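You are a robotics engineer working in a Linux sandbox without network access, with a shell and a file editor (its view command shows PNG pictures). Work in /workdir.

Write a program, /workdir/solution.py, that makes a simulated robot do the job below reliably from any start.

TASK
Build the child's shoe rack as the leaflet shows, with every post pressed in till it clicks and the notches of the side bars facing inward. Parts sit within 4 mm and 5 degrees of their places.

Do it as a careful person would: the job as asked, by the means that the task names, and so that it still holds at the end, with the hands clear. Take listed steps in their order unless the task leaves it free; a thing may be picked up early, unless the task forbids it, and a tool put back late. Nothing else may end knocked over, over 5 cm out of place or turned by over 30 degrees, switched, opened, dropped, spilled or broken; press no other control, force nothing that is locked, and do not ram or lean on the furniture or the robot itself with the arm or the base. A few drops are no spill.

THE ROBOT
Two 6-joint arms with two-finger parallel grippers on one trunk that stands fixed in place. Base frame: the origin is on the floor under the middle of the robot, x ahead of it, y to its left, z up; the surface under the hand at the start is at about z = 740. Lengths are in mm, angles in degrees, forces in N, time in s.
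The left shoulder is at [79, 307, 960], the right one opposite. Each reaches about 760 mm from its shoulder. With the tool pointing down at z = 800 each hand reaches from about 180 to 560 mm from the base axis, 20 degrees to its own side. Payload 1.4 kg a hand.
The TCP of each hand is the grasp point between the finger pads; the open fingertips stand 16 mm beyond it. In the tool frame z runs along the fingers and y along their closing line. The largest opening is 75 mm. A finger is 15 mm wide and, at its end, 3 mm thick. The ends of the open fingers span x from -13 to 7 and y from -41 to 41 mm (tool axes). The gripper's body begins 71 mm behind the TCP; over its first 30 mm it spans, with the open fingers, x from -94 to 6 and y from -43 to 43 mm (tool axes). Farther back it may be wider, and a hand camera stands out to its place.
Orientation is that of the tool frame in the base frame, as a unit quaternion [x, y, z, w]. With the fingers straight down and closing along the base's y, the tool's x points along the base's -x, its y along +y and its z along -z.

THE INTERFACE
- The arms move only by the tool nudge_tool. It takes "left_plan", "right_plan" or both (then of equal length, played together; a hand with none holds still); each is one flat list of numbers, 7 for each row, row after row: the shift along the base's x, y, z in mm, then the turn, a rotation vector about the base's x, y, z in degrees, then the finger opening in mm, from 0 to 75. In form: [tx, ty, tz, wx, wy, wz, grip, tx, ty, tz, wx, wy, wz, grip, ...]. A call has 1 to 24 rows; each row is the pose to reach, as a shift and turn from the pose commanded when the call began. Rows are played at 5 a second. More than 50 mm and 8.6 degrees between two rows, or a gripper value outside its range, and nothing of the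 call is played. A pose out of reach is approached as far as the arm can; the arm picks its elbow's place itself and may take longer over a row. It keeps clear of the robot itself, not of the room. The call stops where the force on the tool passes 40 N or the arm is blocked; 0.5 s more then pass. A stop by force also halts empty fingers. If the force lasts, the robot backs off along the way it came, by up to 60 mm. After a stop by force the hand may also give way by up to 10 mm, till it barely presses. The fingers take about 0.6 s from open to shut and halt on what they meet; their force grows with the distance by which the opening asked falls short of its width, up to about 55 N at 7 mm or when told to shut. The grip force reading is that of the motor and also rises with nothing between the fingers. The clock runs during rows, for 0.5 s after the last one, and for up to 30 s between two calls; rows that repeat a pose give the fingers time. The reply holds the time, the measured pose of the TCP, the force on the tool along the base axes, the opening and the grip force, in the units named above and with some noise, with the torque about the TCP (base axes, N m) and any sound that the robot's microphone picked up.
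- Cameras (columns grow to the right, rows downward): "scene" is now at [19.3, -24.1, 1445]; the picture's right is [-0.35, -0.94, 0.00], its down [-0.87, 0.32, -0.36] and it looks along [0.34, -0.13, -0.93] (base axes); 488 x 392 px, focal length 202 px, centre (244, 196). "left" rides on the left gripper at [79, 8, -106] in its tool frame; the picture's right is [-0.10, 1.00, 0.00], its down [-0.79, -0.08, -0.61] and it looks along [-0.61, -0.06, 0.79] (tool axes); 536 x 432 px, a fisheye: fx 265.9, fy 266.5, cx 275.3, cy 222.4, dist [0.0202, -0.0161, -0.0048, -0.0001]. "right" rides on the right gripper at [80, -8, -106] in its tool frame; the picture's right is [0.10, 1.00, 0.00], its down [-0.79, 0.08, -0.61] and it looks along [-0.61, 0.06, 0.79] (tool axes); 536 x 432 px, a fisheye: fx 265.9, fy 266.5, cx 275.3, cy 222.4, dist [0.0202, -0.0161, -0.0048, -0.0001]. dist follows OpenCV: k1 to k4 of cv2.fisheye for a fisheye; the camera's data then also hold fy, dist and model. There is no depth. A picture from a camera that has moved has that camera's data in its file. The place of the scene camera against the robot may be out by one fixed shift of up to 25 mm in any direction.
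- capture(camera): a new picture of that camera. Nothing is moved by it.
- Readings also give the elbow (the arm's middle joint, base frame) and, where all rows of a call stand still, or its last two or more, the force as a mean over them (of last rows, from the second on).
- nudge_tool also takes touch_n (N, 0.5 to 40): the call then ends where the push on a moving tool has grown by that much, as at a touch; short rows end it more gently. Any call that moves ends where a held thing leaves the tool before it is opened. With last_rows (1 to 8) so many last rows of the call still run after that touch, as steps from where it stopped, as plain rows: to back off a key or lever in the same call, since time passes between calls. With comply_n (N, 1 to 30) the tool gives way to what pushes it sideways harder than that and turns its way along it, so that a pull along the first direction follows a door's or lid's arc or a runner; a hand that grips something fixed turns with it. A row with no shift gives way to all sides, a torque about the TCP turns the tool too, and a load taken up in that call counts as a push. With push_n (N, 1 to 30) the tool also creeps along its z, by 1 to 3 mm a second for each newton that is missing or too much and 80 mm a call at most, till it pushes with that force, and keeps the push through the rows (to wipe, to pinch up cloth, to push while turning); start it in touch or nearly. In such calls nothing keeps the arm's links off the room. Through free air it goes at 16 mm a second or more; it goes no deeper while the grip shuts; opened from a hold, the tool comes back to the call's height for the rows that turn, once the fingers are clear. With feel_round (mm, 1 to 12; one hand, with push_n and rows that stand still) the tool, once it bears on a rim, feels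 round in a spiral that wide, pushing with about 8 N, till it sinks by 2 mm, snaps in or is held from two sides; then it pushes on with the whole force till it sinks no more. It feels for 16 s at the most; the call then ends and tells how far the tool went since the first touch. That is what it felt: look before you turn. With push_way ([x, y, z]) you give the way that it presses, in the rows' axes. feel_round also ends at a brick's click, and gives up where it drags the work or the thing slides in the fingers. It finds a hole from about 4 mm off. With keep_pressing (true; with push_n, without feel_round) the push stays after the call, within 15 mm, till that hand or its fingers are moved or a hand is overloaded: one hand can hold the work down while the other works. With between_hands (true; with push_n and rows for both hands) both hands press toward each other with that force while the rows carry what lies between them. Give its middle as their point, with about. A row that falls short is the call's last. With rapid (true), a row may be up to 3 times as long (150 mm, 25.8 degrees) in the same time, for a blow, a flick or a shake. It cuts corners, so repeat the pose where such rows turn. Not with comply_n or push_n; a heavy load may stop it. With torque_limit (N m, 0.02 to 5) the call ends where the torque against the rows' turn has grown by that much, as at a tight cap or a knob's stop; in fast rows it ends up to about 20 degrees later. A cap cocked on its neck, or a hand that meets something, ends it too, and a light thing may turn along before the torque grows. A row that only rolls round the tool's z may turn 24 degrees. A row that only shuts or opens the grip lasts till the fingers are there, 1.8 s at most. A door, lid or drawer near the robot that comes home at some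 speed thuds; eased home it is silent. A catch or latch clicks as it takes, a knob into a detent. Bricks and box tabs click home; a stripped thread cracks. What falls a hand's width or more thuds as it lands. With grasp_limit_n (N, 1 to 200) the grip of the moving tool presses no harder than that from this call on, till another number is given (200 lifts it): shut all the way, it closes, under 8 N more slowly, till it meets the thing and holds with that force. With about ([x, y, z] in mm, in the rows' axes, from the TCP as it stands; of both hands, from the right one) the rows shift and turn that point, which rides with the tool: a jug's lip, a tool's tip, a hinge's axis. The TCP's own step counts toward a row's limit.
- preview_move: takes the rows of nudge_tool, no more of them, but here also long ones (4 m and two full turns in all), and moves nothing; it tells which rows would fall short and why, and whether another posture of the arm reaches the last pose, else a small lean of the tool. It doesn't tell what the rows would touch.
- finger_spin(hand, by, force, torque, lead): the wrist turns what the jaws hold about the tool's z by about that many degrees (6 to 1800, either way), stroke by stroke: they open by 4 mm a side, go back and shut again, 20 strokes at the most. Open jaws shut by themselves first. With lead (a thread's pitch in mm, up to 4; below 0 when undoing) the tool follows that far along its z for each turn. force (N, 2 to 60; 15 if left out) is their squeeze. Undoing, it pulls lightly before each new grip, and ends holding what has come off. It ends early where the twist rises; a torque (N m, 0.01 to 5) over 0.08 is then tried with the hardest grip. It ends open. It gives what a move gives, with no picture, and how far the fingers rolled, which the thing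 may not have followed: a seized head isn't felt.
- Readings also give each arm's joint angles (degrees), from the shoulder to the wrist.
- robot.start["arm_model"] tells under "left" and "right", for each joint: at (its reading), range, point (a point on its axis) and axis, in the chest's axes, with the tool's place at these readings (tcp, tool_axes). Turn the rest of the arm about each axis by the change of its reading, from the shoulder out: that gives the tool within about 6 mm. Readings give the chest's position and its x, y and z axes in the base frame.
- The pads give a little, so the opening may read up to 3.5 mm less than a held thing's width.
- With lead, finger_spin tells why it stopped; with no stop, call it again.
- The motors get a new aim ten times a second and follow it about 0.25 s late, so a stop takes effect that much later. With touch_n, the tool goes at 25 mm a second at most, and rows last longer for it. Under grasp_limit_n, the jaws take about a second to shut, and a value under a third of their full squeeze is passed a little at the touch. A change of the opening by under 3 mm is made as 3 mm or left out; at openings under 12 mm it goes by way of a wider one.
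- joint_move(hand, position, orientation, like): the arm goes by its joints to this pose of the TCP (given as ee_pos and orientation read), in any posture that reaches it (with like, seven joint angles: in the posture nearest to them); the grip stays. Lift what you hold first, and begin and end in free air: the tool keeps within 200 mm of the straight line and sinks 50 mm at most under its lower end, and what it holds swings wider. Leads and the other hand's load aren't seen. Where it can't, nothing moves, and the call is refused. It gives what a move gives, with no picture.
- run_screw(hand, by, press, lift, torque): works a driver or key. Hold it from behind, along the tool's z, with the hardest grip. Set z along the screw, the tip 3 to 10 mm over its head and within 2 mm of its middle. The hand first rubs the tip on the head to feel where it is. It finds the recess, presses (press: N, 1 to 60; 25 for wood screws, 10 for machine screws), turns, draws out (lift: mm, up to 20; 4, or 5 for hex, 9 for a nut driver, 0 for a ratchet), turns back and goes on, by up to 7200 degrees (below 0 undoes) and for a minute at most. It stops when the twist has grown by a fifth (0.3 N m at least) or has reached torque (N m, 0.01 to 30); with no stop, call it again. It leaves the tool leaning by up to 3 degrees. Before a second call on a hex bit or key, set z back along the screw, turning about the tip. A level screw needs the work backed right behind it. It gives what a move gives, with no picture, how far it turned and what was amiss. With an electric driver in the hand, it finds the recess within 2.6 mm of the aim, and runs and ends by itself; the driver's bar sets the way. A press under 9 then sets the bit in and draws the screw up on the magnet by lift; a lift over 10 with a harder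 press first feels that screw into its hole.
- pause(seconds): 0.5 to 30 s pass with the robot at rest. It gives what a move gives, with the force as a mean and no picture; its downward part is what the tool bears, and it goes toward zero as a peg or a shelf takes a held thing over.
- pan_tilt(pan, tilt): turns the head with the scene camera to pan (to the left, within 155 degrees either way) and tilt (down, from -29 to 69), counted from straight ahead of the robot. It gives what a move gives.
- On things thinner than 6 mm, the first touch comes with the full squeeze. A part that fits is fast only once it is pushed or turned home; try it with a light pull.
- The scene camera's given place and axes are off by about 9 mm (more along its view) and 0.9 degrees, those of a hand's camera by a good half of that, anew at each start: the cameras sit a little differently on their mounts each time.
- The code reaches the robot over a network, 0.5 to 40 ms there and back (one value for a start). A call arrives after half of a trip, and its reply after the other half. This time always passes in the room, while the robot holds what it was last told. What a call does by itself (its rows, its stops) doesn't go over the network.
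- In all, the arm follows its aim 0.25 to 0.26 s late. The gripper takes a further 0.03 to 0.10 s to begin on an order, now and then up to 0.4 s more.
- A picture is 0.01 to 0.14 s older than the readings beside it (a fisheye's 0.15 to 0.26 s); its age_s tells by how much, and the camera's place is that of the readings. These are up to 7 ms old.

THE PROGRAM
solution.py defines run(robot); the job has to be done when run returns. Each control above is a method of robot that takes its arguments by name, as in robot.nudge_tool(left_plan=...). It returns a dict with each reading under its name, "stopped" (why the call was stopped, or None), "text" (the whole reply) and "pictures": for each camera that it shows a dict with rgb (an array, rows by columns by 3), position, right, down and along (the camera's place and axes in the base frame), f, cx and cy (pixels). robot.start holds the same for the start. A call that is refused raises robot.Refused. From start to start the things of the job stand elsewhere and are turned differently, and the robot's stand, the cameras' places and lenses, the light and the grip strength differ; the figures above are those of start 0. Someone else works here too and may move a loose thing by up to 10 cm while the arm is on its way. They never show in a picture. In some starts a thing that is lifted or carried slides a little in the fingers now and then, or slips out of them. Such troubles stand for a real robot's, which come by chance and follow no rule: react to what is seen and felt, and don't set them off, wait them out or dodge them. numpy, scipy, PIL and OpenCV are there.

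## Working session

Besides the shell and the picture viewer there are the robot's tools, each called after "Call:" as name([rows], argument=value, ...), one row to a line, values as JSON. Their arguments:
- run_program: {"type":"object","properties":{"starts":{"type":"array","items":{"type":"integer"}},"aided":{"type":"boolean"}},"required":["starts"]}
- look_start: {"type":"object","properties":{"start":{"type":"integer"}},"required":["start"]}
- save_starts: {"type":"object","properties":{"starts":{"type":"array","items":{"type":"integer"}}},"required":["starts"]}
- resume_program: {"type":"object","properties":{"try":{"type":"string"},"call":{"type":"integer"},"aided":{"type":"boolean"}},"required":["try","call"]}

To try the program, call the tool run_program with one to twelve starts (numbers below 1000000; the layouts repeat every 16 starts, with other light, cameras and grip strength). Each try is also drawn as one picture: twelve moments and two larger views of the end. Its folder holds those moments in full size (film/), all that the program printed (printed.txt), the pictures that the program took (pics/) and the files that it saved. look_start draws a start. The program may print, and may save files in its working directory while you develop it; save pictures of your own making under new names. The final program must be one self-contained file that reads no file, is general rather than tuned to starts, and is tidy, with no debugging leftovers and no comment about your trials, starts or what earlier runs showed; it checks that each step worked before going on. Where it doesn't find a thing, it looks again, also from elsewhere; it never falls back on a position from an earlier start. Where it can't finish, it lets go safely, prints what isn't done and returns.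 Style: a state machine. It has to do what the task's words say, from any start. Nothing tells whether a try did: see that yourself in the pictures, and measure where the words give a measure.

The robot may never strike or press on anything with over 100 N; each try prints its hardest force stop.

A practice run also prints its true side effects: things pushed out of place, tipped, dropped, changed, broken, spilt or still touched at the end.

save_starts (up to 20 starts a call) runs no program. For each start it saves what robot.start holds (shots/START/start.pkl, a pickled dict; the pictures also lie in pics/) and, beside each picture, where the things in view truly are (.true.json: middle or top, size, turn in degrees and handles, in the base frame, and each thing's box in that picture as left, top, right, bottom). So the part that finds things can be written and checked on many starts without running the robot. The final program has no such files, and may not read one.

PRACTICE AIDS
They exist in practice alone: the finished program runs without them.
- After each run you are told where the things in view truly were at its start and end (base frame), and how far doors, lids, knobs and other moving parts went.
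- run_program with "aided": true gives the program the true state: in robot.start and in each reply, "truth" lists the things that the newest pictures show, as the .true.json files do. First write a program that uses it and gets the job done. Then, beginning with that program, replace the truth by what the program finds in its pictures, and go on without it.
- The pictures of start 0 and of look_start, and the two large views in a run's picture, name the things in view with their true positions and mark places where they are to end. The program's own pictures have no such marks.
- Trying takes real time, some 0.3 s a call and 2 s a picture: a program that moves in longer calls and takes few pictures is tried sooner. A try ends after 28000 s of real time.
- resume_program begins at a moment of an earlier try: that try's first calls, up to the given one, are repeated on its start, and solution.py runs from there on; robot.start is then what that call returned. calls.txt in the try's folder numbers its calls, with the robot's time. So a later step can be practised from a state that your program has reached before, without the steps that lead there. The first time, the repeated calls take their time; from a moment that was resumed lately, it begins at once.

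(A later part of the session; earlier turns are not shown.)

```bash
cd /workdir; sed -n 128,182p runs/021_start0/trace.txt | sed -e 's/ known 21.*|/ |/' | cut -c1-220; echo; sed -n 56,160p runs/021_start3/trace.txt | sed -e 's/ known 21.*|/ |/' | cut -c1-220
```

```text
      #138 t=210 right 9 rows [411.9 178.9 851.8] F [0.5 0.  2.1] w 35.9 
      #139 t=212 right 10 rows [414.3 178.4 854.2] F [-0.3  0.4  2. ] w 35.9 
      #140 t=215 right 10 rows [412.8 178.  852.2] F [0.6 0.8 1.8] w 35.9 
      #141 t=216 right 2 rows [412.7 178.1 851.4] F [0.6 1.3 4.5] w 14.7 
      #142 t=218 right 7 rows [411.9 174.6 900.4] F [ 0.8 -1.5 -3.3] w 14.7 
#142 carry: lower near right post 
#142 fit: lower near right post ('right', 0.4, array([ 287.7, -278.1,  844.1]), array([ 0.2,  0.7, -0.7]))
      #144 t=223 right 24 rows [ 285.5 -284.2  904.3] F [ 2.9 -0.8 -0.7] w 14.7 
      #145 t=225 right 5 rows [ 284.7 -279.   885.5] F [-1.1 -1.5  2.4] w 14.7 
    look #146 right 0.4s | shelf [ 1.7  2.2 -0.5]; post [2.  0.3 3.2]
       misfit [  2.7   4.1 -45.6] unsure 5.15
      #149 t=232 left 24 rows [ 323.3 -141.7  902.6] F [-4.5  7.1 -1.8] w 74.6 
      #150 t=233 left 3 rows [ 297.8 -161.7  890.3] F [-3.5  7.9 -0.2] w 74.6 
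    look #151 left 0.4s | shelf [ 1.6  1.8 -0.6]; post [ 1.4 -0.9  0.4]
       misfit [  3.2   3.9 -42.9] unsure 0.81
      #153 t=237 right 8 rows [ 287.5 -275.8  866.5] F [-0.6 -1.1  1.1] w 14.7 
      #154 t=239 right 8 rows [ 284.9 -274.3  867.4] F [ 0.9 -0.6  2. ] w 14.7 
      #155 t=241 right 8 rows [ 284.5 -275.3  866.1] F [-0.2  0.4  1.6] w 14.7 
      #156 t=243 right 8 rows [ 287.5 -275.1  865. ] F [-0.5 -1.5  2.1] w 14.7 
       hovered [ -1.2  -0.  -23. ]
    look #157 left 0.3s | shelf [ 1.5  1.7 -0.6]; post [ 1.1 -0.6 -0. ]
       misfit [ -1.2   0.4 -22.5] unsure 1.40
      #159 t=247 right 8 rows [ 287.5 -274.5  867.4] F [-0.5 -0.3  2.2] w 14.7 
      #160 t=249 right 8 rows [ 285.3 -275.3  867.3] F [-0.5 -0.3  2.5] w 14.7 
       hovered [  0.5   0.7 -25.1]
      #161 t=251 right 7 rows [ 287.9 -267.7  859.2] F [-2.5 -4.9 19.2] w 14.7 
  TROUBLE the post doesn't go in
#161 recover: lower near right post 
      #163 t=252 right 6 rows [ 289.6 -266.3  907.2] F [ 0.2 -1.6 -2.9] w 14.7 
#163 choose: lower near right post 
#163 review: lower near right post 
      #165 t=256 left 12 rows [314.9 126.8 993.1] F [ 2.1 -3.   1.1] w 74.6 
    look #166 left 0.4s | shelf [ 1.6  0.5 -0.6]; post [-0.1  6.1 -1.5]
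       misfit [ -0.1 -16.9 -64.2] unsure 1.45
#167 choose: lower near right post 
#167 carry: lower near right post 
#167 fit: lower near right post ('right', 1.4, array([ 288.1, -276. ,  843.8]), array([ 0.2,  0.7, -0.7]))
      #168 t=259 right 8 rows [ 288.2 -275.5  890. ] F [-0.3 -0.7  2. ] w 14.7 
    look #169 right 0.3s | shelf [ 1.1  1.7 -0.6]; post [1.8 0.3 3.2]
       misfit [  0.1   6.2 -50.9] unsure 4.55
      #172 t=264 left 12 rows [ 304.9 -145.6  869.2] F [-2.6  4.8 -1. ] w 74.6 
    look #173 left 0.3s | shelf [ 1.3  1.4 -0.6]; post [2.5 0.7 1.1]
       misfit [  0.9   8.9 -48.2] unsure 0.88
      #175 t=268 right 9 rows [ 284.5 -276.2  864.8] F [-0.2 -0.3  2.6] w 14.7 
       hovered [  0.2   0.  -24.6]
    look #176 left 0.3s | shelf [ 1.3  1.4 -0.6]; post [1.7 0.3 0.7]
       misfit [  0.1  -0.1 -24.4] unsure 1.52
       hovered [  0.1  -0.1 -24.4]
      #178 t=271 right 7 rows [ 286.  -276.6  842.3] F [ 0.  -2.2  7.4] w 14.7 
#178 secure: lower near right post 
     press 16
      #179 t=273 right 6 rows [ 283.9 -278.3  839.2] F [ 0.2 -2.9 21.1] w 14.7 heard: snap
      #180 t=274 right 4 rows [ 285.  -276.5  841.6] F [-2.8  0.3  0.1] w 14.7 
      #181 t=275 right 2 rows [ 285.2 -276.6  841.6] F [-0.8 -0.6 -1. ] w 35.6 
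      #183 t=277 right 6 rows [ 286.8 -276.   898.8] F [ 0.3 -0.7 -2.8] w 35.6 

      #74 t=103 left 18 rows [ 295.3  475.  1020.2] F [2.5 2.9 2.9] w 35.9 
      #76 t=107 right 18 rows [540.1 166.7 912.5] F [ 0.2 -0.1  0.7] w 35.9 
    look #77 right 0.3s | shelf [ 1.5 -8.9 -0.1]; post [ 2.1 -7.1  0.7]
      #79 t=111 right 8 rows [538.8 167.9 853.2] F [1.1 0.4 3.3] w 35.9 
      #80 t=112 right 2 rows [539.  167.3 852.8] F [-2.1 -2.   2.8] w 14.8 
      #81 t=114 right 7 rows [539.4 165.4 903.6] F [-1.  -1.8 -3.1] w 14.8 
#81 carry: lower far right post 
#81 fit: lower far right post ('right', 0.7, array([ 487.7, -257.2,  841.8]), array([ 0.4,  0.8, -0.5]))
      #83 t=119 right 24 rows [ 488.7 -250.6  887.1] F [-0.3 -0.9  2.1] w 14.8 
      #84 t=120 right 1 rows [ 488.8 -250.6  887.1] F [ 0.9 -0.3  2.1] w 14.8 
    look #85 right 0.5s | shelf [-2.  -6.9 -0.2]; post [-6.1 -9.2  4.6]
       misfit [  2.1   8.1 -47.8] unsure 4.51
      #88 t=128 left 24 rows [ 462.8 -133.1  868.2] F [-5.5  7.2 -1.4] w 74.9 
      #89 t=129 left 2 rows [ 464.8 -134.3  870.7] F [-5.8  7.  -0.5] w 74.9 
    look #90 left 0.5s | shelf [-2.2 -5.7 -0.3]; post [-5.8 -7.3  4.7]
       misfit [  2.2   6.4 -47. ] unsure 0.64
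      #93 t=132 left 6 rows [ 353.1 -147.5  848. ] F [ 3.8 -8.3  0. ] w 74.9 
    look #94 left 0.4s | shelf [-2.2 -5.8 -0.3]; post [-6.4 -8.4  1.6]
       misfit [  2.9   6.4 -43.9] unsure 0.64
      #96 t=136 right 8 rows [ 488.9 -244.9  864.8] F [ 1.5 -1.3  2.5] w 14.8 
       hovered [ -0.4   0.2 -23.8]
    look #97 left 0.4s | shelf [-2.2 -5.9 -0.4]; post [-6.4 -8.4  1.1]
       misfit [ -0.2   0.4 -23.4] unsure 1.04
       hovered [ -0.2   0.4 -23.4]
      #99 t=140 right 7 rows [ 487.7 -244.2  856.8] F [-4.1 -5.5 12.1] w 14.8 
  TROUBLE the post doesn't go in
#99 recover: lower far right post 
      #100 t=141 right 6 rows [ 488.1 -244.3  903.8] F [-0.5  0.2 -2.3] w 14.8 
#100 choose: lower far right post 
#100 review: lower far right post 
      #102 t=144 left 8 rows [ 320.5  -37.6 1018.3] F [ 1.1 -3.7  2.5] w 74.9 
    look #103 left 0.5s | shelf [-1.9 -7.5 -0.4]; post [-7.1 -9.4  1.6]
       misfit [  3.1  -1.6 -61. ] unsure 1.20
#104 choose: lower far right post 
#104 carry: lower far right post 
#104 fit: lower far right post ('right', 0.7, array([ 483.8, -238.3,  838.4]), array([ 0.5, -0.7, -0.5]))
      #106 t=150 left 19 rows [ 292.3  476.2 1020.8] F [3.3 2.9 2.1] w 74.9 
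      #108 t=155 right 24 rows [ 505.8 -263.3  926.2] F [-2.5 -2.4  0.7] w 14.8 
      #109 t=157 right 8 rows [ 488.2 -225.8  889.2] F [ 0.1 -0.6  1.4] w 14.8 
    look #110 right 0.3s | shelf [-1.7 -7.5 -0.4]; post [  0.3 -18.2  -0.4]
       misfit [ -6.6  14.8 -43.3] unsure 4.55
      #112 t=160 left 4 rows [ 291.2  475.8 1020.3] F [2.9 2.  1.4] w 74.9 
    look #113 left 0.4s | shelf [-1.4 -8.2 -0.4]; post [  0.1 -19.9  -0.8]
       misfit [ -6.2  14.8 -42.9] unsure 4.56
      #115 t=163 left 4 rows [ 291.1  475.5 1020.3] F [3.5 1.6 2. ] w 74.9 
    look #116 left 0.3s | shelf [-1.2 -8.5 -0.3]; post [ -0.3 -19.9  -1.1]
       misfit [ -5.7  14.5 -42.6] unsure 4.57
      #118 t=166 left 4 rows [ 290.9  475.4 1020.3] F [3.3 2.6 1.5] w 74.9 
    look #119 left 0.3s | shelf [-1.2 -8.7 -0.3]; post [  0.4 -19.9  -0.4]
       misfit [ -5.4  14.5 -42.3] unsure 4.58
  TROUBLE the post and its seat are not seen well enough
#120 recover: lower far right post 
#120 choose: lower far right post 
#120 review: lower far right post 
      #122 t=171 left 15 rows [413.7 114.3 944.3] F [-4.3  1.9 -0.9] w 74.9 
    look #123 left 0.5s | shelf [ 0.3 -8.9 -0.3]; post [ -3.3 -16.7  -3. ]
       misfit [  1.4   9.3 -38.4] unsure 2.88
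#124 choose: lower far right post 
#124 carry: lower far right post 
#124 fit: lower far right post ('right', 1.1, array([ 480.4, -241.8,  845.9]), array([ 0.8, -0.4, -0.5]))
      #126 t=177 right 16 rows [ 486.2 -222.2  898.7] F [ 1.3 -1.1  2.3] w 14.8 
    look #127 right 0.3s | shelf [ 0.4 -8.9 -0.3]; post [ -2.3 -13.9   1.2]
       misfit [  3.6  -8.2 -51.6] unsure 5.06
      #130 t=182 left 16 rows [445.3 -62.5 917. ] F [-5.6  2.6  0. ] w 74.9 
    look #131 left 0.3s | shelf [-1.  -9.6 -0.3]; post [ -7.8 -11.7  -2.2]
       misfit [  7.9 -10.7 -47.2] unsure 0.96
      #133 t=186 right 9 rows [ 486.3 -229.1  873. ] F [1.4 0.  1.4] w 14.8 
      #134 t=188 right 8 rows [ 486.9 -229.1  873.9] F [0.8 0.5 2.2] w 14.8 
      #135 t=190 right 8 rows [ 487.7 -230.9  873.4] F [ 0.7 -0.4  3.5] w 14.8 
      #136 t=192 right 8 rows [ 488.6 -229.4  875.6] F [0.8 0.7 2.5] w 14.8 
       hovered [ -0.5  -0.3 -25.5]
    look #137 left 0.3s | shelf [-1.3 -9.8 -0.3]; post [ -8.3 -11.5  -1.6]
       misfit [ -0.5  -0.4 -25.6] unsure 1.41
       hovered [ -0.5  -0.4 -25.6]
      #139 t=196 right 7 rows [ 489.9 -232.1  862.3] F [-3.   0.9  8.8] w 14.8 
  TROUBLE the post doesn't go in
#139 recover: lower far right post 
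      #140 t=197 right 6 rows [ 491.5 -230.4  908.7] F [ 0.3 -1.2 -3.6] w 14.8 
#140 choose: lower far right post 
#140 review: lower far right post 
      #142 t=200 left 11 rows [448.7 207.3 950.4] F [5.2 0.8 0.8] w 74.9 
    look #143 left 0.4s | shelf [-0.8 -8.7 -0.3]; post [ -8.9 -15.   -7.4]
       misfit [ -1.3   6.3 -52.8] unsure 1.80
#144 choose: lower far right post 
#144 carry: lower far right post 
#144 fit: lower far right post ('right', 1.3, array([ 488.3, -255.2,  844.3]), array([ 0.2,  0.9, -0.4]))
      #146 t=207 right 24 rows [ 450.7 -251.8  970.7] F [-5.3  5.5 -1.2] w 14.8 
      #148 t=210 right 9 rows [ 492.3 -245.2  890.7] F [ 1.2 -1.3  1.3] w 14.8 
    look #149 right 0.3s | shelf [-0.8 -8.6 -0.3]; post [ -6.1 -16.8  -1.7]
       misfit [  0.   10.7 -48.6] unsure 4.16
      #152 t=216 left 18 rows [ 354.3 -247.3  904.3] F [-2.5  6.5  0.1] w 74.9 
    look #153 left 0.4s | shelf [-0.8 -9.6 -0.3]; post [ -4.7 -12.5  -0.1]
       misfit [ -0.2   7.  -49.4] unsure 0.58
      #155 t=219 right 8 rows [ 488.6 -243.4  864. ] F [ 0.8 -0.6  1.5] w 14.8 
      #156 t=222 right 10 rows [ 490.  -243.4  862.8] F [ 1.  -0.1  1.5] w 14.8 
      #157 t=224 right 10 rows [ 490.9 -244.6  863. ] F [ 0.5 -1.   1.6] w 14.8 
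       hovered [ -1.2  -0.1 -23.3]
    look #158 left 0.3s | shelf [-0.9 -9.9 -0.3]; post [ -5.4 -12.7   0.5]
       misfit [ -1.4  -0.4 -23.8] unsure 1.06
      #160 t=228 right 10 rows [ 488.8 -245.2  861.8] F [ 0.6 -1.1  1.7] w 14.8 
       hovered [  0.4   0.2 -22.9]
      #161 t=230 right 7 rows [ 488.5 -245.4  840.9] F [-0.4 -1.1  2.9] w 14.8 
#161 secure: lower far right post 
     press 16
      #162 t=232 right 6 rows [ 487.3 -247.8  835.6] F [ 2.6 -3.8 18.6] w 14.8 heard: snap
```

```bash
cd /workdir; python mont.py v/a.png 2 1.0 runs/021_start5/over/{636,643,653,684}.jpg; python - <<'E'
import pickle
for n in (643,653,684,688,703,706):
  t=pickle.load(open(f'/workdir/runs/021_start5/snaps/truth{n}.pkl','rb'))
  print(n)
  for x in t:
    if x['centre'][2]>860 and 'rail' not in x['name']: print('  ',x['name'],x['centre'],x['yaw'],x['tilt'],x['foot_top_z'])
E
```

```text
643
   middle side bar [275.0, -227.0, 868.0] 74.0 0 [848.0, 888.0]
   middle side bar [361.0, 71.0, 868.0] -106.0 0 [848.0, 888.0]
   top side bar [271.0, -226.0, 1020.0] 75.0 3 [996.0, 1043.0]
   rack post [205.0, -207.0, 929.0] 104.0 180 [870.0, 988.0]
653
   middle side bar [274.0, -227.0, 868.0] 74.0 0 [848.0, 888.0]
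   middle side bar [361.0, 71.0, 868.0] -106.0 0 [848.0, 888.0]
   top side bar [274.0, -227.0, 989.0] 74.0 0 [970.0, 1008.0]
   rack post [205.0, -207.0, 929.0] 104.0 180 [870.0, 988.0]
684
   middle side bar [274.0, -227.0, 868.0] 74.0 0 [848.0, 888.0]
   middle side bar [361.0, 71.0, 868.0] -106.0 0 [848.0, 888.0]
   top side bar [274.0, -227.0, 989.0] 74.0 0 [970.0, 1008.0]
   top side bar [359.0, 70.0, 1015.0] -107.0 2 [992.0, 1037.0]
   rack post [205.0, -207.0, 929.0] 104.0 180 [870.0, 988.0]
688
   middle side bar [274.0, -227.0, 868.0] 74.0 0 [848.0, 888.0]
   middle side bar [361.0, 70.0, 868.0] -106.0 1 [848.0, 889.0]
   top side bar [274.0, -227.0, 989.0] 74.0 0 [970.0, 1008.0]
   top side bar [360.0, 68.0, 1001.0] -107.0 3 [978.0, 1025.0]
   rack post [205.0, -207.0, 929.0] 104.0 180 [870.0, 988.0]
703
   middle side bar [274.0, -227.0, 868.0] 74.0 0 [848.0, 888.0]
   middle side bar [361.0, 71.0, 868.0] -106.0 0 [848.0, 888.0]
   top side bar [274.0, -227.0, 989.0] 74.0 0 [970.0, 1008.0]
   top side bar [357.0, 70.0, 1015.0] -107.0 2 [994.0, 1037.0]
   rack post [205.0, -207.0, 929.0] 104.0 180 [870.0, 988.0]
706
   middle side bar [274.0, -227.0, 868.0] 74.0 0 [848.0, 888.0]
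   middle side bar [360.0, 71.0, 868.0] -106.0 1 [848.0, 888.0]
   top side bar [274.0, -227.0, 989.0] 74.0 0 [970.0, 1008.0]
   top side bar [357.0, 67.0, 1007.0] -109.0 5 [981.0, 1033.0]
   rack post [205.0, -207.0, 929.0] 104.0 180 [870.0, 988.0]
```

View /workdir/v/a.png

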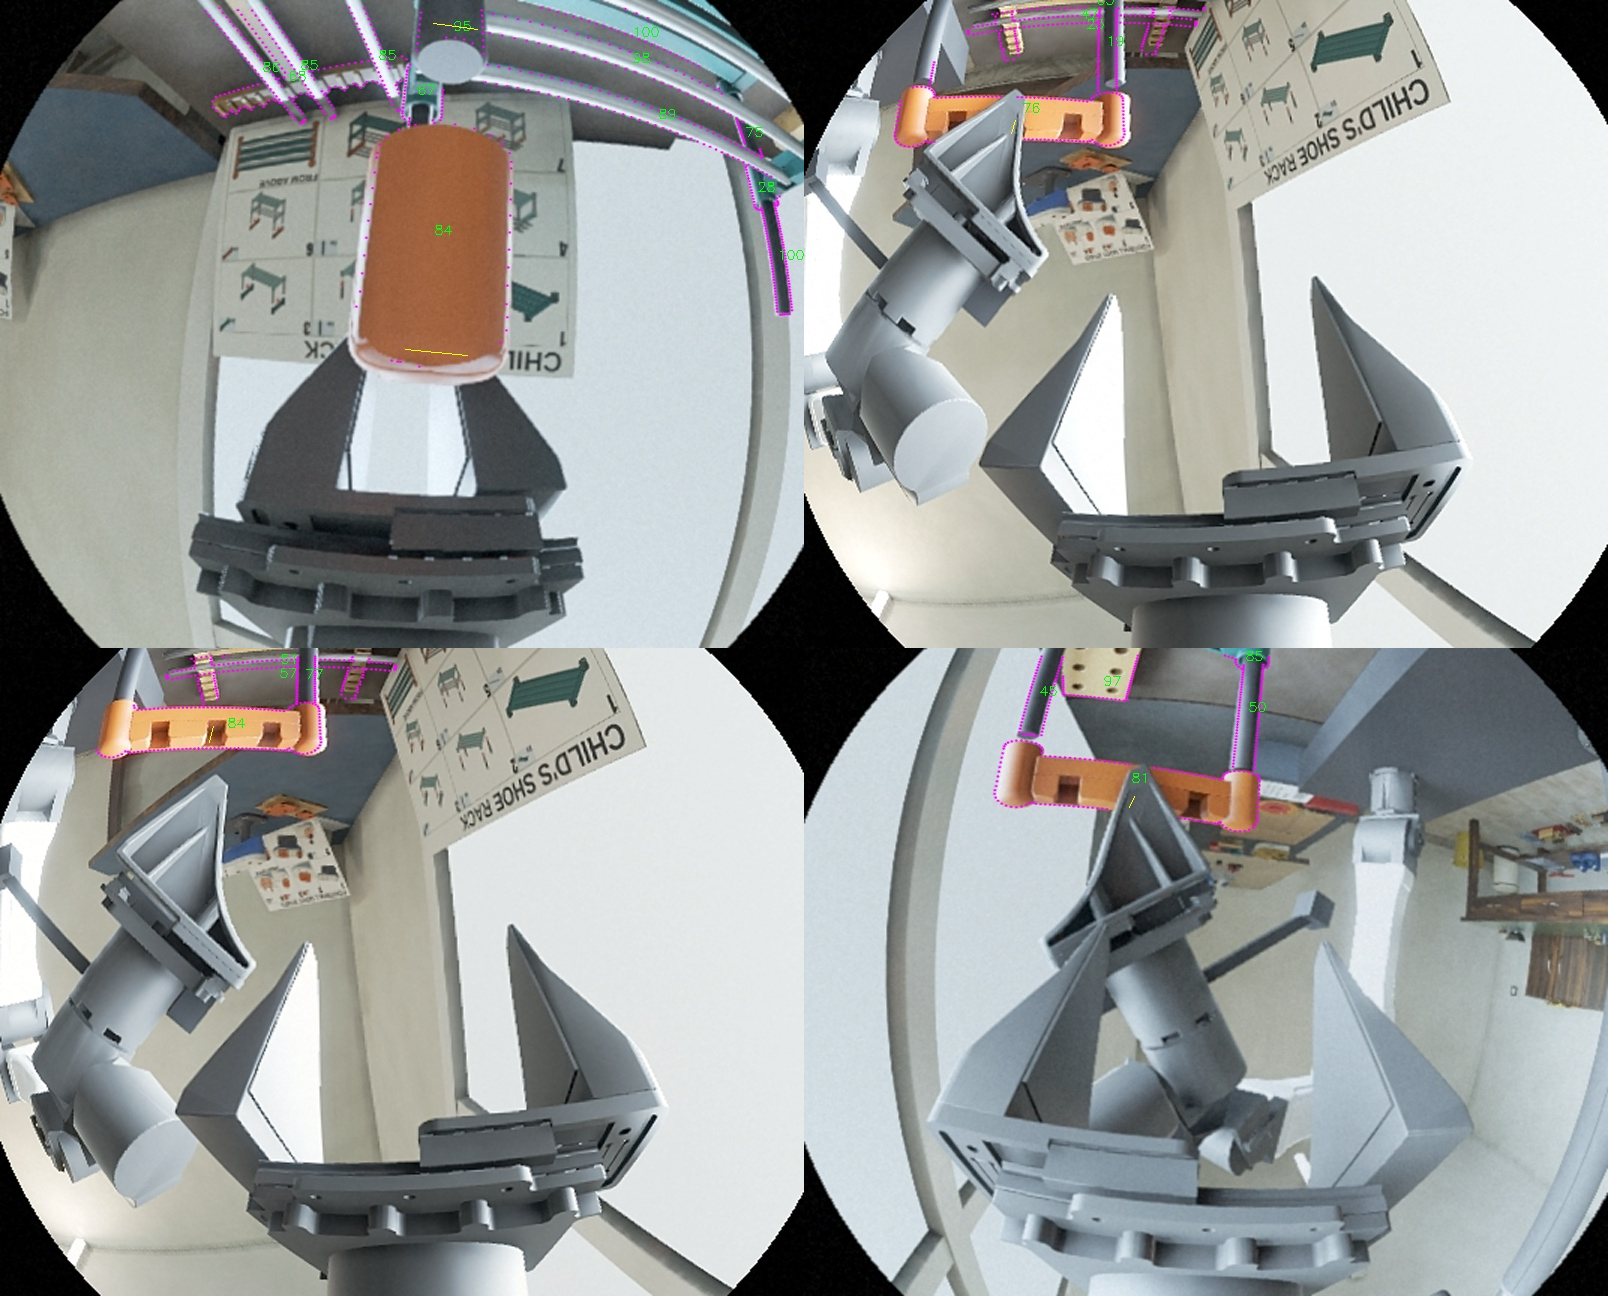

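```bash
cd /workdir/dev; cat >> common.py <<'E'
import re
def events(f):
    return sorted(glob.glob(f+'/snaps/look*.pkl')+glob.glob(f+'/snaps/state*.pkl'),key=lambda x:(int(re.findall(r'\d{3,}',os.path.basename(x))[0]),os.path.getmtime(x)))
def number(a): return int(re.findall(r'\d{3,}',os.path.basename(a))[0])
def truth_of(f,n): return pickle.load(open(f'{f}/snaps/truth{n:03d}.pkl','rb'))
def true_shelves(f):
    """look number -> true shelf pose, refined by the built parts"""
    seats=[s for st in leaflet() for s in st if s.kind is not RAIL and s.pose[2,3]<120]; groups={}; key=None; keys={}
    for a in sorted(glob.glob(f+'/snaps/truth*.pkl'),key=number):
        t=pickle.load(open(a,'rb')); s=next((x for x in t if x['name']=='bottom shelf'),None)
        if s: key=(s['centre'][0],s['centre'][1],s['yaw'])
        keys[number(a)]=key
        if key: groups.setdefault(key,set()).update((x['name'],*x['centre']) for x in t if x['tilt'] in(0,180) and x['name'] in('rack post','middle side bar'))
    out={}
    for key,items in groups.items():
        S=at(key[0],key[1],740)@turn('z',key[2]+(180 if np.sin(key[2]*DEG)<0 else 0)); A=[np.zeros(2)]; B=[np.zeros(2)]
        for name,*c in items:
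            p=apply(inv(S),c)
            for s in seats:
                if NAMES[name] is s.kind and norm(p[:2]-s.pose[:2,3])<3 and abs(p[2]-(67 if s.kind is POST else 128))<1: A.append(s.pose[:2,3]); B.append(p[:2])
        A,B=np.array(A),np.array(B); J=np.zeros((len(A),2,3)); J[:,0,0]=J[:,1,1]=1; J[:,0,2]=-A[:,1]; J[:,1,2]=A[:,0]
        J=np.vstack([J.reshape(-1,3),[0,0,1/DEG]]); x=np.linalg.lstsq(J,np.r_[(B-A).ravel(),0],rcond=None)[0]; out[key]=S@at(x[0],x[1])@turn('z',x[2]/DEG)
    return {n:out.get(k) for n,k in keys.items()}
def middle(kind,T): return apply(T,kind.shape.ball[:3])
E
cat > t61.py <<'E'
from common import *
np.set_printoptions(precision=1,floatmode='fixed',sign=' ')
for run in sys.argv[1:]:
    f=folder(run); print('==',run); S=true_shelves(f); ev=events(f); line=None
    for a,nx in zip(ev,ev[1:]):
        base=os.path.basename(a); n=number(a)
        if base.startswith('state'):
            if line: print(line,'OK' if 'secure' in base else 'FAIL'); line=None
            if 'fit' in base:
                j=load_obj(a)
                if j.move.part.kind is not RAIL: line=f'{j.seat.name[:22]:22} {j.move.hand[0]}'
            continue
        if not line: continue
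        j=load_obj(nx); b=j.belief; p=j.move.part; j0=load_obj(a); b0=j0.belief
        if not p.hand: continue
        after=(b.kin[p.hand].forward(b0.q[p.hand]+b.joint_error(p.hand,b0.q[p.hand],b0.lean[p.hand]))@p.pose)
        c=[x for x in truth_of(f,n) if NAMES.get(x['name']) is p.kind]
        if not c: continue
        t=min(c,key=lambda x:norm(np.array(x['centre'])-middle(p.kind,after)))
        e=apply(inv(b.shelf.pose),middle(p.kind,after))-apply(inv(S[n]),t['centre'])
        if norm(e)<30: line+=f" | {n}{picture(f,n)[0][0]} {e} t{np.arccos(abs((inv(b.shelf.pose)@after)[2,2]))/DEG:.0f}/{min(t['tilt'],180-t['tilt'])}"
E
python t61.py 21.0 21.2 21.3 21.5
```

```text
== 21.0
lower far left post    l | 64l [ 1.9  1.1 -4.1] t0/2 | 68r [-0.2  0.9  1.8] t2/2 | 71r [-0.4  0.7  1.8] t0/1 OK
lower far right post   r | 90r [-1.9  1.9  3.5] t2/1 | 95l [-1.1 -0.3  1.6] t1/1 | 99l [-1.1 -0.8  2.3] t0/1 OK
lower near left post   l | 116l [-0.3  0.2 -0.3] t1/0 | 120r [ 2.1  0.7  1.1] t0/0 | 124r [ 0.6  1.6  2.1] t0/1 OK
lower near right post  r | 146r [-2.4 -0.0  3.6] t1/1 | 151l [-3.3  0.3  0.9] t1/1 | 157l [-2.9  0.5  0.7] t0/1 FAIL
lower near right post  r | 169r [-1.7 -0.2  4.6] t4/7 | 173l [-1.3 -0.9  1.9] t7/7 | 176l [-1.4  0.1  1.6] t0/0 OK
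right middle bar       r | 198r [-1.0 -0.9 -0.9] t0/0 | 203l [-1.1 -0.5 -1.4] t0/0 | 206l [-1.7 -0.7 -0.9] t0/1 | 210l [-1.5 -1.0 -2.0] t0/1 OK
left middle bar        l | 230l [-0.7 -0.2 -0.4] t0/1 | 234r [ 0.4 -0.1 -1.2] t0/1 | 238r [ 1.8 -0.1 -0.5] t1/0 | 242r [ 3.9 -0.1 -1.2] t0/0 OK
upper far left post    l | 400l [ 1.4  1.2 -0.8] t1/1 | 404r [ 0.2 -0.5  1.6] t0/0 | 409r [-0.1 -0.5  2.1] t0/0 OK
upper far right post   r OK
upper near left post   l OK
upper near right post  r OK
right top bar          r | 511r [-0.9 -0.2  0.2] t1/1 | 515l [-1.1 -1.0 -0.1] t0/1 | 518l [-1.2 -1.2 -0.8] t0/1 | 522l [-2.4 -1.3 -0.9] t0/1 OK
left top bar           l | 564l [ 0.7  0.7  0.2] t2/0 | 568r [ 0.9 -1.1 -0.2] t1/0 | 572r [ 1.3 -1.9 -0.4] t0/1 | 578r [ 2.8 -1.7 -1.6] t0/1 OK
== 21.2
lower far left post    l | 55l [ 3.3  1.2  3.9] t1/0 | 59r [ 1.2 -0.1  1.2] t0/0 | 62r [ 0.2 -1.0  1.6] t0/0 OK
lower far right post   l | 85l [ 2.7  0.6  4.6] t2/1 | 89r [-0.7 -0.4  1.7] t1/1 | 95r [-1.9 -0.4  1.4] t0/1 OK
lower near left post   l | 113l [ 1.6  1.4  1.9] t1/0 | 117r [ 0.9  0.1  1.4] t1/0 | 120r [ 1.0  0.6  1.7] t1/0 OK
lower near right post  l | 140l [ 0.6  0.1  2.7] t1/1 | 144r [-2.1  2.0  1.2] t1/1 | 148r [-0.4  2.0  2.0] t0/0 OK
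right middle bar       l | 170l [ 0.9 -0.1  0.1] t1/1 | 174r [ 0.7 -0.3 -1.5] t1/1 | 179r [ 0.2 -1.0 -0.9] t0/0 | 182r [ 1.1 -1.1 -1.5] t0/1 OK
left middle bar        l | 207l [-0.1 -0.9  0.5] t0/1 | 211r [ 0.3 -1.4 -1.3] t0/1 | 215r [ 0.9 -1.8 -0.2] t0/1 | 218r [ 1.8 -1.1 -1.1] t0/1 OK
== 21.3
lower far left post    l | 58l [ 0.6  1.9 -2.3] t3/0 | 62r [-0.3  1.5  2.3] t0/0 | 65r [-1.0  1.0  3.0] t0/0 OK
lower far right post   r | 85r [-1.7  0.3  4.9] t3/1 | 90l [-1.0 -0.0  5.1] t1/2 | 94l [-1.9  0.2  2.0] t2/2 | 97l [-1.9  0.5  1.7] t0/0 FAIL
lower far right post   r | 110r [-8.9 -7.3  0.0] t7/0 | 113l [-9.6 -7.1 -0.3] t7/0 | 116l [-9.6 -6.5 -0.6] t7/1 | 119l [-9.3 -7.2  0.1] t7/1 FAIL
lower far right post   r | 127r [-3.9 -1.6  1.6] t5/4 | 131l [-1.8  2.9 -1.9] t4/5 | 137l [-1.4  3.4 -1.4] t0/1 FAIL
lower far right post   r | 149r [-7.7  0.0 -1.3] t3/5 | 153l [-2.0 -0.2  0.1] t5/5 | 158l [-2.0  0.4  1.0] t0/0 OK
lower near left post   l | 178l [ 0.3  1.3  1.9] t0/1 | 182r [ 0.1  0.7  2.6] t0/1 | 186r [-1.3  1.5  2.6] t0/1 | 189r [-1.8  1.9  2.6] t0/1 OK
lower near right post  l | 207l [ 0.6  0.7  1.4] t0/1 | 211r [-2.1  0.4  3.5] t1/1 | 217r [-2.6  1.9  3.8] t0/0 OK
right middle bar       r | 242r [-1.5  3.8 -5.1] t5/1 | 246l [-1.3  4.1 -0.2] t2/1 | 250l [-1.0 -0.7 -0.3] t2/1 | 256l [-0.7  0.3  1.3] t0/1 | 262l [-0.9  0.0  0.3] t1/1 OK
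left middle bar        l | 285l [ 0.2  0.4 -0.7] t0/0 | 289r [ 1.1  0.5 -0.8] t0/0 | 292r [ 1.3 -0.4 -0.4] t1/0 | 295r [ 0.7 -0.7 -1.3] t0/1 OK
== 21.5
lower far left post    l | 96l [ 1.1 -2.5 -0.2] t4/0 | 100r [ 0.6  1.9  1.4] t1/0 | 104r [-0.4  2.0  0.7] t0/0 OK
lower far right post   r | 125r [-2.6  1.2  0.1] t2/1 | 130l [-0.7  0.4  2.8] t1/1 | 135l [-0.1  1.4  2.4] t0/0 OK
lower near left post   l | 155l [ 0.7  1.4  0.6] t1/1 | 159r [ 0.7  1.4  2.3] t0/1 | 162r [-0.3  0.6  2.3] t0/1 OK
lower near right post  l | 186l [ 2.4 -1.1  3.5] t0/1 | 190r [-1.8  1.1  3.0] t2/1 | 194r [-1.6  1.1  3.2] t2/1 | 198r [-1.6  1.0  3.6] t2/1 | 202r [-2.1  0.3  3.4] t0/1 OK
left middle bar        l | 221l [ 0.6  0.1  0.2] t1/1 | 225r [ 0.5 -0.0 -0.4] t1/1 | 228r [-0.0 -0.4  0.4] t0/0 | 231r [ 0.3 -0.7  0.2] t0/0 OK
right middle bar       r | 252r [-1.9  0.6  0.1] t0/0 | 258l [-1.0  0.5 -0.5] t1/0 | 264l [-1.1  0.2 -0.2] t0/0 | 270l [-1.5 -0.4 -0.8] t0/0 OK
upper far left post    l OK
upper far right post   r OK
upper near left post   l OK
upper near right post  l | 573l [ 0.7 -0.1  3.6] t1/1 | 577r [ 1.0 -0.6  2.7] t1/1 | 581r [16.1 -4.5  7.3] t2/1 FAIL
upper near right post  r | 608r [ -3.7  14.9 -18.8] t0/4 | 612l [-0.5  2.1  1.7] t4/4 | 616l [-0.8  1.7  2.0] t1/0 OK
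right top bar          r | 636r [-1.0 -3.1 -6.3] t4/1 | 640l [-1.7 -3.7 -6.7] t3/1 | 643l [-1.5 -3.1 -7.3] t0/3 | 646l [-4.1  1.5 -8.4] t1/4 OK
left top bar           l | 676l [ 1.0 -2.6 -3.9] t3/0 | 680r [ 1.9 -2.0 -2.0] t2/0 | 684r [ 2.1 -1.9 -2.0] t1/2 | 688r [ 1.6 -1.8 -0.8] t2/3 FAIL
left top bar           l | 696l [ 1.4 -2.7 -3.7] t2/1 | 700r [ 2.1 -3.2 -1.8] t1/1 | 703r [ 2.7 -2.6 -1.4] t0/2 | 706r [ 2.7 -0.6  2.4] t3/5 FAIL
left top bar           l | 714l [ 2.2 -4.4 -3.9] t1/2 | 718r [ 3.5 -2.5 -1.9] t0/2 | 722r [ 3.6 -1.8 -2.2] t1/2 | 727r [ 5.4  0.5 -2.3] t2/4 FAIL
left top bar           l | 735l [ 2.3 -2.2 -3.4] t1/2 | 739r [ 3.0 -2.7 -1.4] t0/2 | 742r [ 3.2 -2.6 -1.4] t0/2 | 745r [ 3.6 -1.6 -2.1] t3/4 FAIL
left top bar           l | 753l [ 3.0 -2.9 -3.2] t1/1 | 757r [ 4.1 -1.9 -1.6] t0/1 | 760r [ 4.1 -0.8 -1.7] t0/2 | 763r [ 6.5 -0.8 -2.1] t2/4 FAIL
left top bar           l | 771l [ 3.8 -3.3 -6.0] t3/2 | 775r [ 5.7 -2.0 -3.0] t1/2 | 778r [ 6.0 -1.4 -2.7] t1/3 | 782r [ 7.2 -1.2 -4.1] t1/4 FAIL
left top bar           l | 791l [ 5.2 -3.1 -6.2] t2/3 | 796r [ 6.6 -1.8 -2.6] t0/3 | 800r [ 7.7 -1.6 -2.7] t0/3 | 803r [ 8.0 -1.3 -4.2] t2/4 FAIL
left top bar           l | 811l [ 5.9 -2.4 -5.9] t2/3 | 815r [ 7.1 -2.5 -3.3] t0/3 | 818r [ 7.3 -3.4 -2.7] t0/3 | 821r [10.2 -1.1 -5.7] t1/5 FAIL
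left top bar           l | 829l [ 7.4 -2.7 -4.9] t1/4 | 833r [ 8.3 -2.9 -2.6] t1/4 | 836r [ 8.0 -1.7 -2.9] t0/2 | 839r [ 7.3 -2.9 -3.4] t1/4 FAIL
left top bar           l | 847l [ 8.2 -2.4 -3.6] t0/3 | 851r [ 8.5 -2.8 -3.4] t0/3 | 854r [ 8.1 -1.9 -4.1] t1/2 | 858r [ 8.1 -1.4 -4.0] t1/4 FAIL
left top bar           l | 866l [ 8.3 -1.5 -3.4] t0/3 | 870r [ 7.7 -2.0 -2.6] t1/4 | 873r [ 7.5 -1.7 -3.4] t0/3 | 877r [ 8.0 -1.6 -3.8] t2/4 FAIL
```

```bash
cd /workdir/dev; cat > t62.py <<'E'
from common import *
# t62 run:n ... zoomed replay round the seat
def replay(run,n):
    job=snap(run,n); b=job.belief; h,p=picture(job.folder,n); F={}
    f0=job.sight.follow
    def follow(v,t): F[t]=f=f0(v,t); return f
    job.sight.follow=follow
    class R:
        def capture(s,camera): return {'pictures':{h:p}}
    job.robot=R(); job.arms[h].wait=lambda:None
    v=job.look(h); return job,v,F
def zoom(job,v,F,point,half=50,s=5):
    b=job.belief; u=v.pixels(apply(inv(b.camera(v.name)),point)); img=cv2.resize((255*(v.rgb/255)**.7)[:,:,::-1].astype(np.uint8),None,fx=s,fy=s,interpolation=cv2.INTER_CUBIC)
    for t in b.known():
        X=inv(b.camera(v.name))@b.where(t); P,o=job.sight.outline(v,t.kind,X,job.sight.surroundings(v.name,[t]))
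        for w in (v.pixels(apply(X,P))+.5)*s-.5: cv2.circle(img,tuple(np.round(w*16).astype(int)),20,(255,0,255),-1,cv2.LINE_AA,4)
    img=cv2.copyMakeBorder(img,*[2*half*s]*4,0); x,y=(np.clip(u,-half,[536+half,432+half])*s).astype(int)+2*half*s
    return img[y-half*s:y+half*s,x-half*s:x+half*s].copy()
if __name__=='__main__':
    ims=[]
    for a in sys.argv[1:]:
        run,ns=a.split(':')
        for n in map(int,ns.split(',')):
            job,v,F=replay(run,n); b=job.belief; p=job.move.part
            print(run,n,' '.join(f'{t.kind.name[:2]}{b.things.index(t)}:{f.share*100:.0f}/{f.count}' for t,f in F.items() if f))
            im=zoom(job,v,F,apply(b.shelf.pose@job.seat.pose,[0,0,-25 if p.kind is POST else 10]),50 if p.kind is POST else 83,5 if p.kind is POST else 3); cv2.putText(im,f'{run}:{n}{v.name[0]}',(5,15),0,.5,(0,255,255),1); ims.append(im)
    mont(ims,'/workdir/v/a.png',3,1)
E
python t62.py 21.0:146,151,157 21.3:85,94,97
```

```text
21.0 146 sh0:83/277 mi12:97/147 to13:92/51 to14:89/75 mi11:92/53 po1:78/18 po4:72/69 po3:87/82 po5:60/63 po6:49/35 po7:100/39
21.0 151 sh0:79/321 ra2:43/46 mi12:99/78 po1:88/25 ra20:97/61 po4:45/66 ra19:88/65 ra18:86/57 ra17:86/44 ra16:100/37 po6:98/86 ra15:97/35 po7:100/79 to13:80/25 po8:100/20 po3:83/24
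21.0 157 sh0:78/315 ra2:43/44 mi12:99/78 po1:88/25 ra20:100/58 ra19:87/55 po4:60/58 ra18:85/46 ra17:100/32 ra16:100/30 po6:98/86 ra15:100/25 po7:100/78 to13:75/24 po8:100/18 po3:81/27
21.3 85 sh0:97/328 po1:98/55 to13:97/121 mi12:83/59 mi11:71/73 po3:74/69 po4:88/50 po7:75/44 po5:59/82 po6:98/40
21.3 94 sh0:90/164 ra2:41/41 to14:93/55 ra20:76/66 ra19:83/72 ra15:98/49 ra17:100/36 ra18:83/53 po4:95/84 po3:100/52 po7:100/45 po1:90/30
21.3 97 sh0:85/159 ra2:41/39 to14:91/54 ra20:78/65 ra19:85/73 ra15:96/49 ra17:100/36 ra18:96/56 po4:98/84 po3:100/62 po7:100/47 po1:93/30
```

View /workdir/v/a.png

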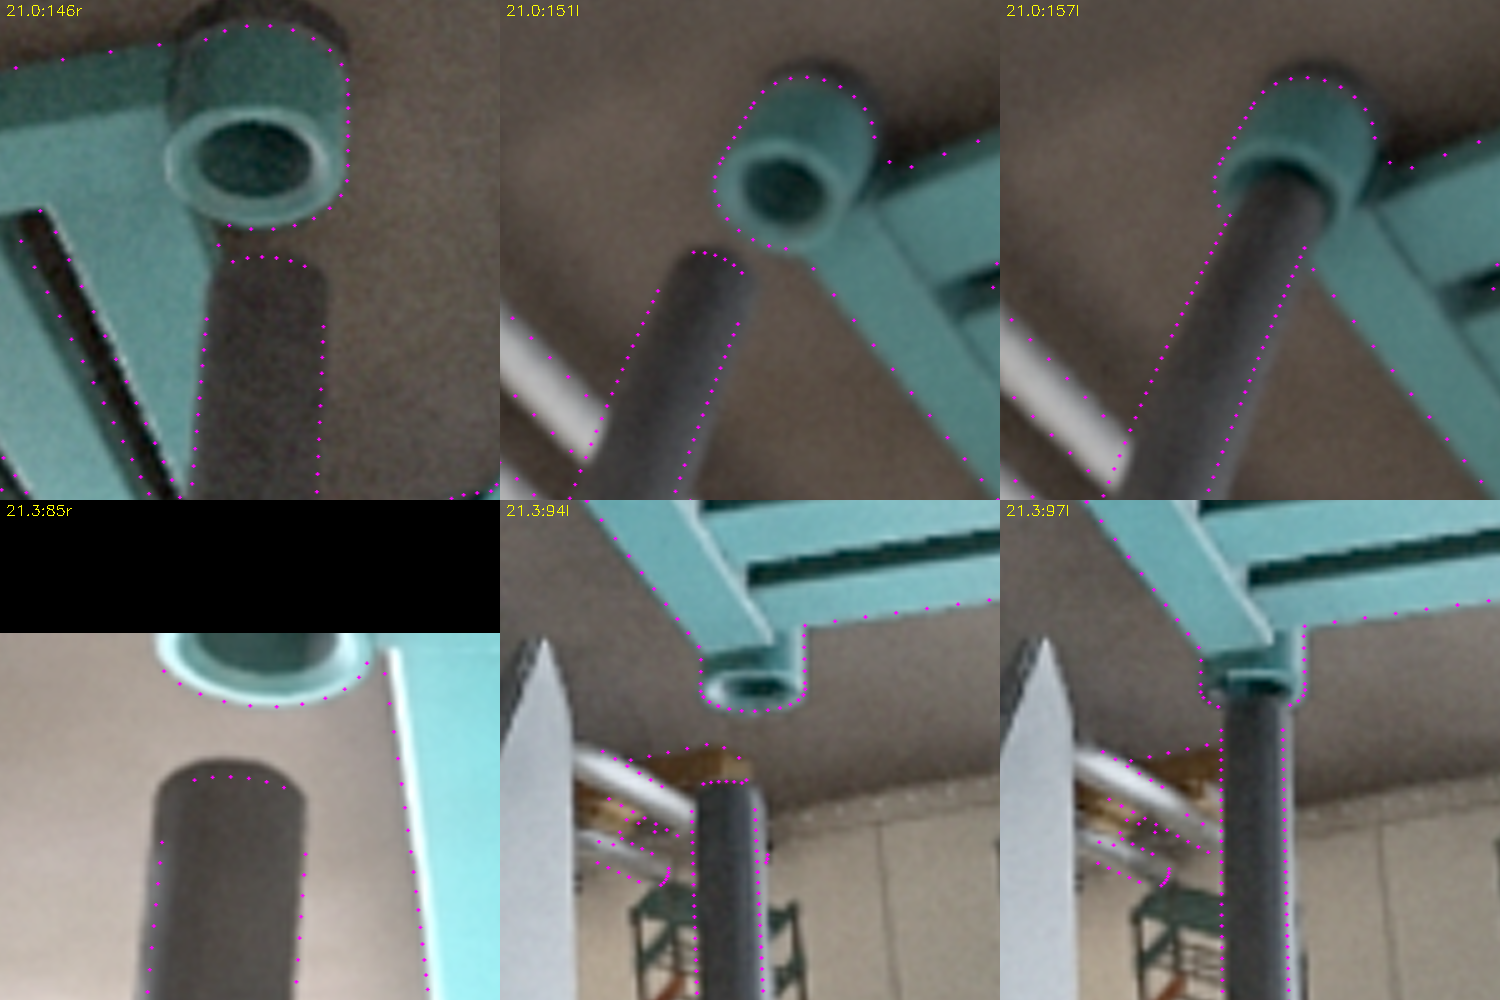

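```bash
cd /workdir/dev; cat > t63.py <<'E'
from common import *
np.set_printoptions(precision=1,floatmode='fixed',sign=' ')
for run in sys.argv[1:]:
    f=folder(run); print('==',run); S=true_shelves(f); seen=collections.defaultdict(collections.Counter)
    for n in S:
        for x in truth_of(f,n):
            if S[n] is None: continue
            p=apply(inv(S[n]),x['centre'])
            for s in itertools.chain(*leaflet()):
                e=p-middle(s.kind,s.pose)
                if NAMES.get(x['name']) is s.kind and norm(e)<5: seen[s.name][str(e)+str(min(x['tilt'],180-x['tilt']) if s.kind is not RAIL else '')]+=1
    for k,v in seen.items(): print(f'{k:24}',v.most_common(3))
E
python t63.py 21.0 21.5 17 18 2>&1 | cut -c1-150
```

```text
== 21.0
lower far left post      [('[-0.7  0.5  0.0]0', 138)]
lower far right post     [('[ 0.9  0.1  0.0]0', 134)]
lower near left post     [('[-1.0 -0.5  0.0]0', 130)]
lower near right post    [('[ 0.5 -0.8  0.0]0', 122)]
right middle bar         [('[ 0.2  0.7  0.0]0', 60), ('[ 0.2 -0.3  0.0]0', 34), ('[ 1.2  0.6  0.0]0', 23)]
left middle bar          [('[-0.4 -0.0  0.0]0', 58), ('[-1.4 -0.0  0.0]0', 31), ('[-0.4 -0.0  0.0]1', 20)]
lower far rail           [('[-1.3  0.3  0.0]', 102)]
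lower middle rail        [('[-1.6  0.8  0.0]', 49), ('[-1.6 -0.2  0.0]', 45)]
lower near rail          [('[-1.8 -0.6  0.0]', 61), ('[-1.8  0.4  0.0]', 20), ('[-1.9 -1.6  0.0]', 5)]
upper far left post      [('[-0.7  0.5  0.0]0', 56), ('[ 0.3  0.5  0.0]1', 20), ('[-1.7  0.5  0.0]1', 1)]
right top bar            [('[-0.8 -0.3 -0.2]0', 35), ('[ 0.2  0.7 -0.2]0', 17), ('[ 0.2 -0.3 -0.2]0', 8)]
left top bar             [('[ 0.6 -0.0 -0.2]1', 20), ('[-0.4 -0.0 -0.2]0', 15), ('[-1.4 -0.0 -0.2]0', 8)]
upper far rail           [('[-2.3  0.4  0.0]', 28), ('[-1.3  1.3  0.0]', 8), ('[-2.3  1.4  0.0]', 4)]
upper middle rail        [('[-2.6 -0.1  0.0]', 32)]
== 21.5
lower far left post      [('[-0.3  0.3  0.0]0', 101), ('[-0.6  1.2  0.0]0', 53)]
lower far right post     [('[ 0.9  0.9  0.0]0', 150)]
lower near left post     [('[-0.6 -0.1  0.0]0', 145), ('[-0.3 -1.1  0.0]0', 1)]
lower near right post    [('[ 0.9 -0.5  0.0]0', 140)]
left middle bar          [('[-0.3 -0.4  0.0]0', 54), ('[-0.6  0.6  0.0]0', 39), ('[-1.3 -0.7  0.0]0', 33)]
right middle bar         [('[ 0.9  0.2  0.0]0', 123), ('[ 1.1 -0.8  0.0]0', 4), ('[ 0.9  0.2  1.0]0', 1)]
lower far rail           [('[-0.5  0.1  0.0]', 63), ('[-1.5 -0.2  0.0]', 51), ('[-1.8  0.8  0.0]', 8)]
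lower middle rail        [('[-0.5 -0.9  0.0]', 53), ('[-1.8 -0.2  0.0]', 28), ('[-1.5 -1.1  0.0]', 28)]
lower near rail          [('[-0.8 -0.8  0.0]', 75), ('[-1.8 -1.1  0.0]', 16), ('[-1.8 -1.1  1.0]', 2)]
upper near right post    [('[ 0.9 -0.5  0.0]0', 62), ('[ 1.1 -1.4  0.0]1', 1)]
right top bar            [('[ 0.9  0.2 -0.2]0', 58)]
== 17
right middle bar         [('[ 1.1 -0.1  0.0]0', 69), ('[ 1.0  0.9  0.0]0', 7), ('[ 0.1 -0.3  0.0]0', 1)]
left middle bar          [('[-0.2 -0.1  0.0]0', 68), ('[-1.2 -0.2  0.0]0', 9)]
lower far left post      [('[-0.8  0.6  0.0]0', 77)]
lower far right post     [('[ 0.6  0.5  0.0]0', 77)]
lower near left post     [('[-0.6 -0.9  0.0]0', 76), ('[-0.8  0.1  0.0]0', 1)]
lower near right post    [('[ 0.7 -0.9  0.0]0', 77)]
lower far rail           [('[ 1.8  0.7  0.0]', 47), ('[ 0.8  0.5  0.0]', 13), ('[ 1.9 -0.3  0.0]', 9)]
lower middle rail        [('[ 1.0 -0.5  0.0]', 23), ('[ 2.0 -0.4  0.0]', 16), ('[ 0.9  0.5  0.0]', 11)]
lower near rail          [('[ 1.2 -0.6  0.0]', 28), ('[ 2.2 -0.4  0.0]', 6), ('[ 2.2 -0.4  3.0]', 1)]
upper far left post      [('[-0.8  0.6  0.0]0', 27), ('[-1.6 -0.5  0.0]0', 1)]
left top bar             [('[-0.3  0.9 -0.2]0', 6), ('[-1.2 -0.2  0.8]1', 1)]
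== 18
lower far left post      [('[-0.7  1.1  0.0]0', 50), ('[-1.6  0.6  0.0]0', 41), ('[-0.5  0.2  0.0]0', 4)]
lower far right post     [('[ 0.8  0.3  0.0]0', 76), ('[ 1.3 -0.5  0.0]1', 2), ('[ 0.8  0.3  0.0]1', 1)]
lower near right post    [('[ 1.1 -0.8  0.0]0', 52), ('[ 0.6  0.1  0.0]0', 11), ('[ 1.1 -0.8  2.0]1', 2)]
right middle bar         [('[ 0.9  0.9  0.0]0', 28), ('[ 0.5 -0.5  0.0]0', 24), ('[ 0.0  0.4  0.0]0', 6)]
left middle bar          [('[-1.0  0.3  0.0]0', 49), ('[-0.5 -0.6  0.0]0', 3), ('[ 0.0 -1.5  0.0]1', 2)]
lower far rail           [('[ 1.1  0.6  0.0]', 40), ('[ 2.1 -1.1  0.0]', 2), ('[ 0.6  1.5  0.0]', 2)]
lower middle rail        [('[ 0.6  0.4  0.0]', 17), ('[ 1.1 -0.5  0.0]', 17), ('[ 1.7 -1.3  0.0]', 2)]
lower near rail          [('[ 1.6 -0.2  0.0]', 12), ('[ 2.1 -1.0  0.0]', 1)]
```

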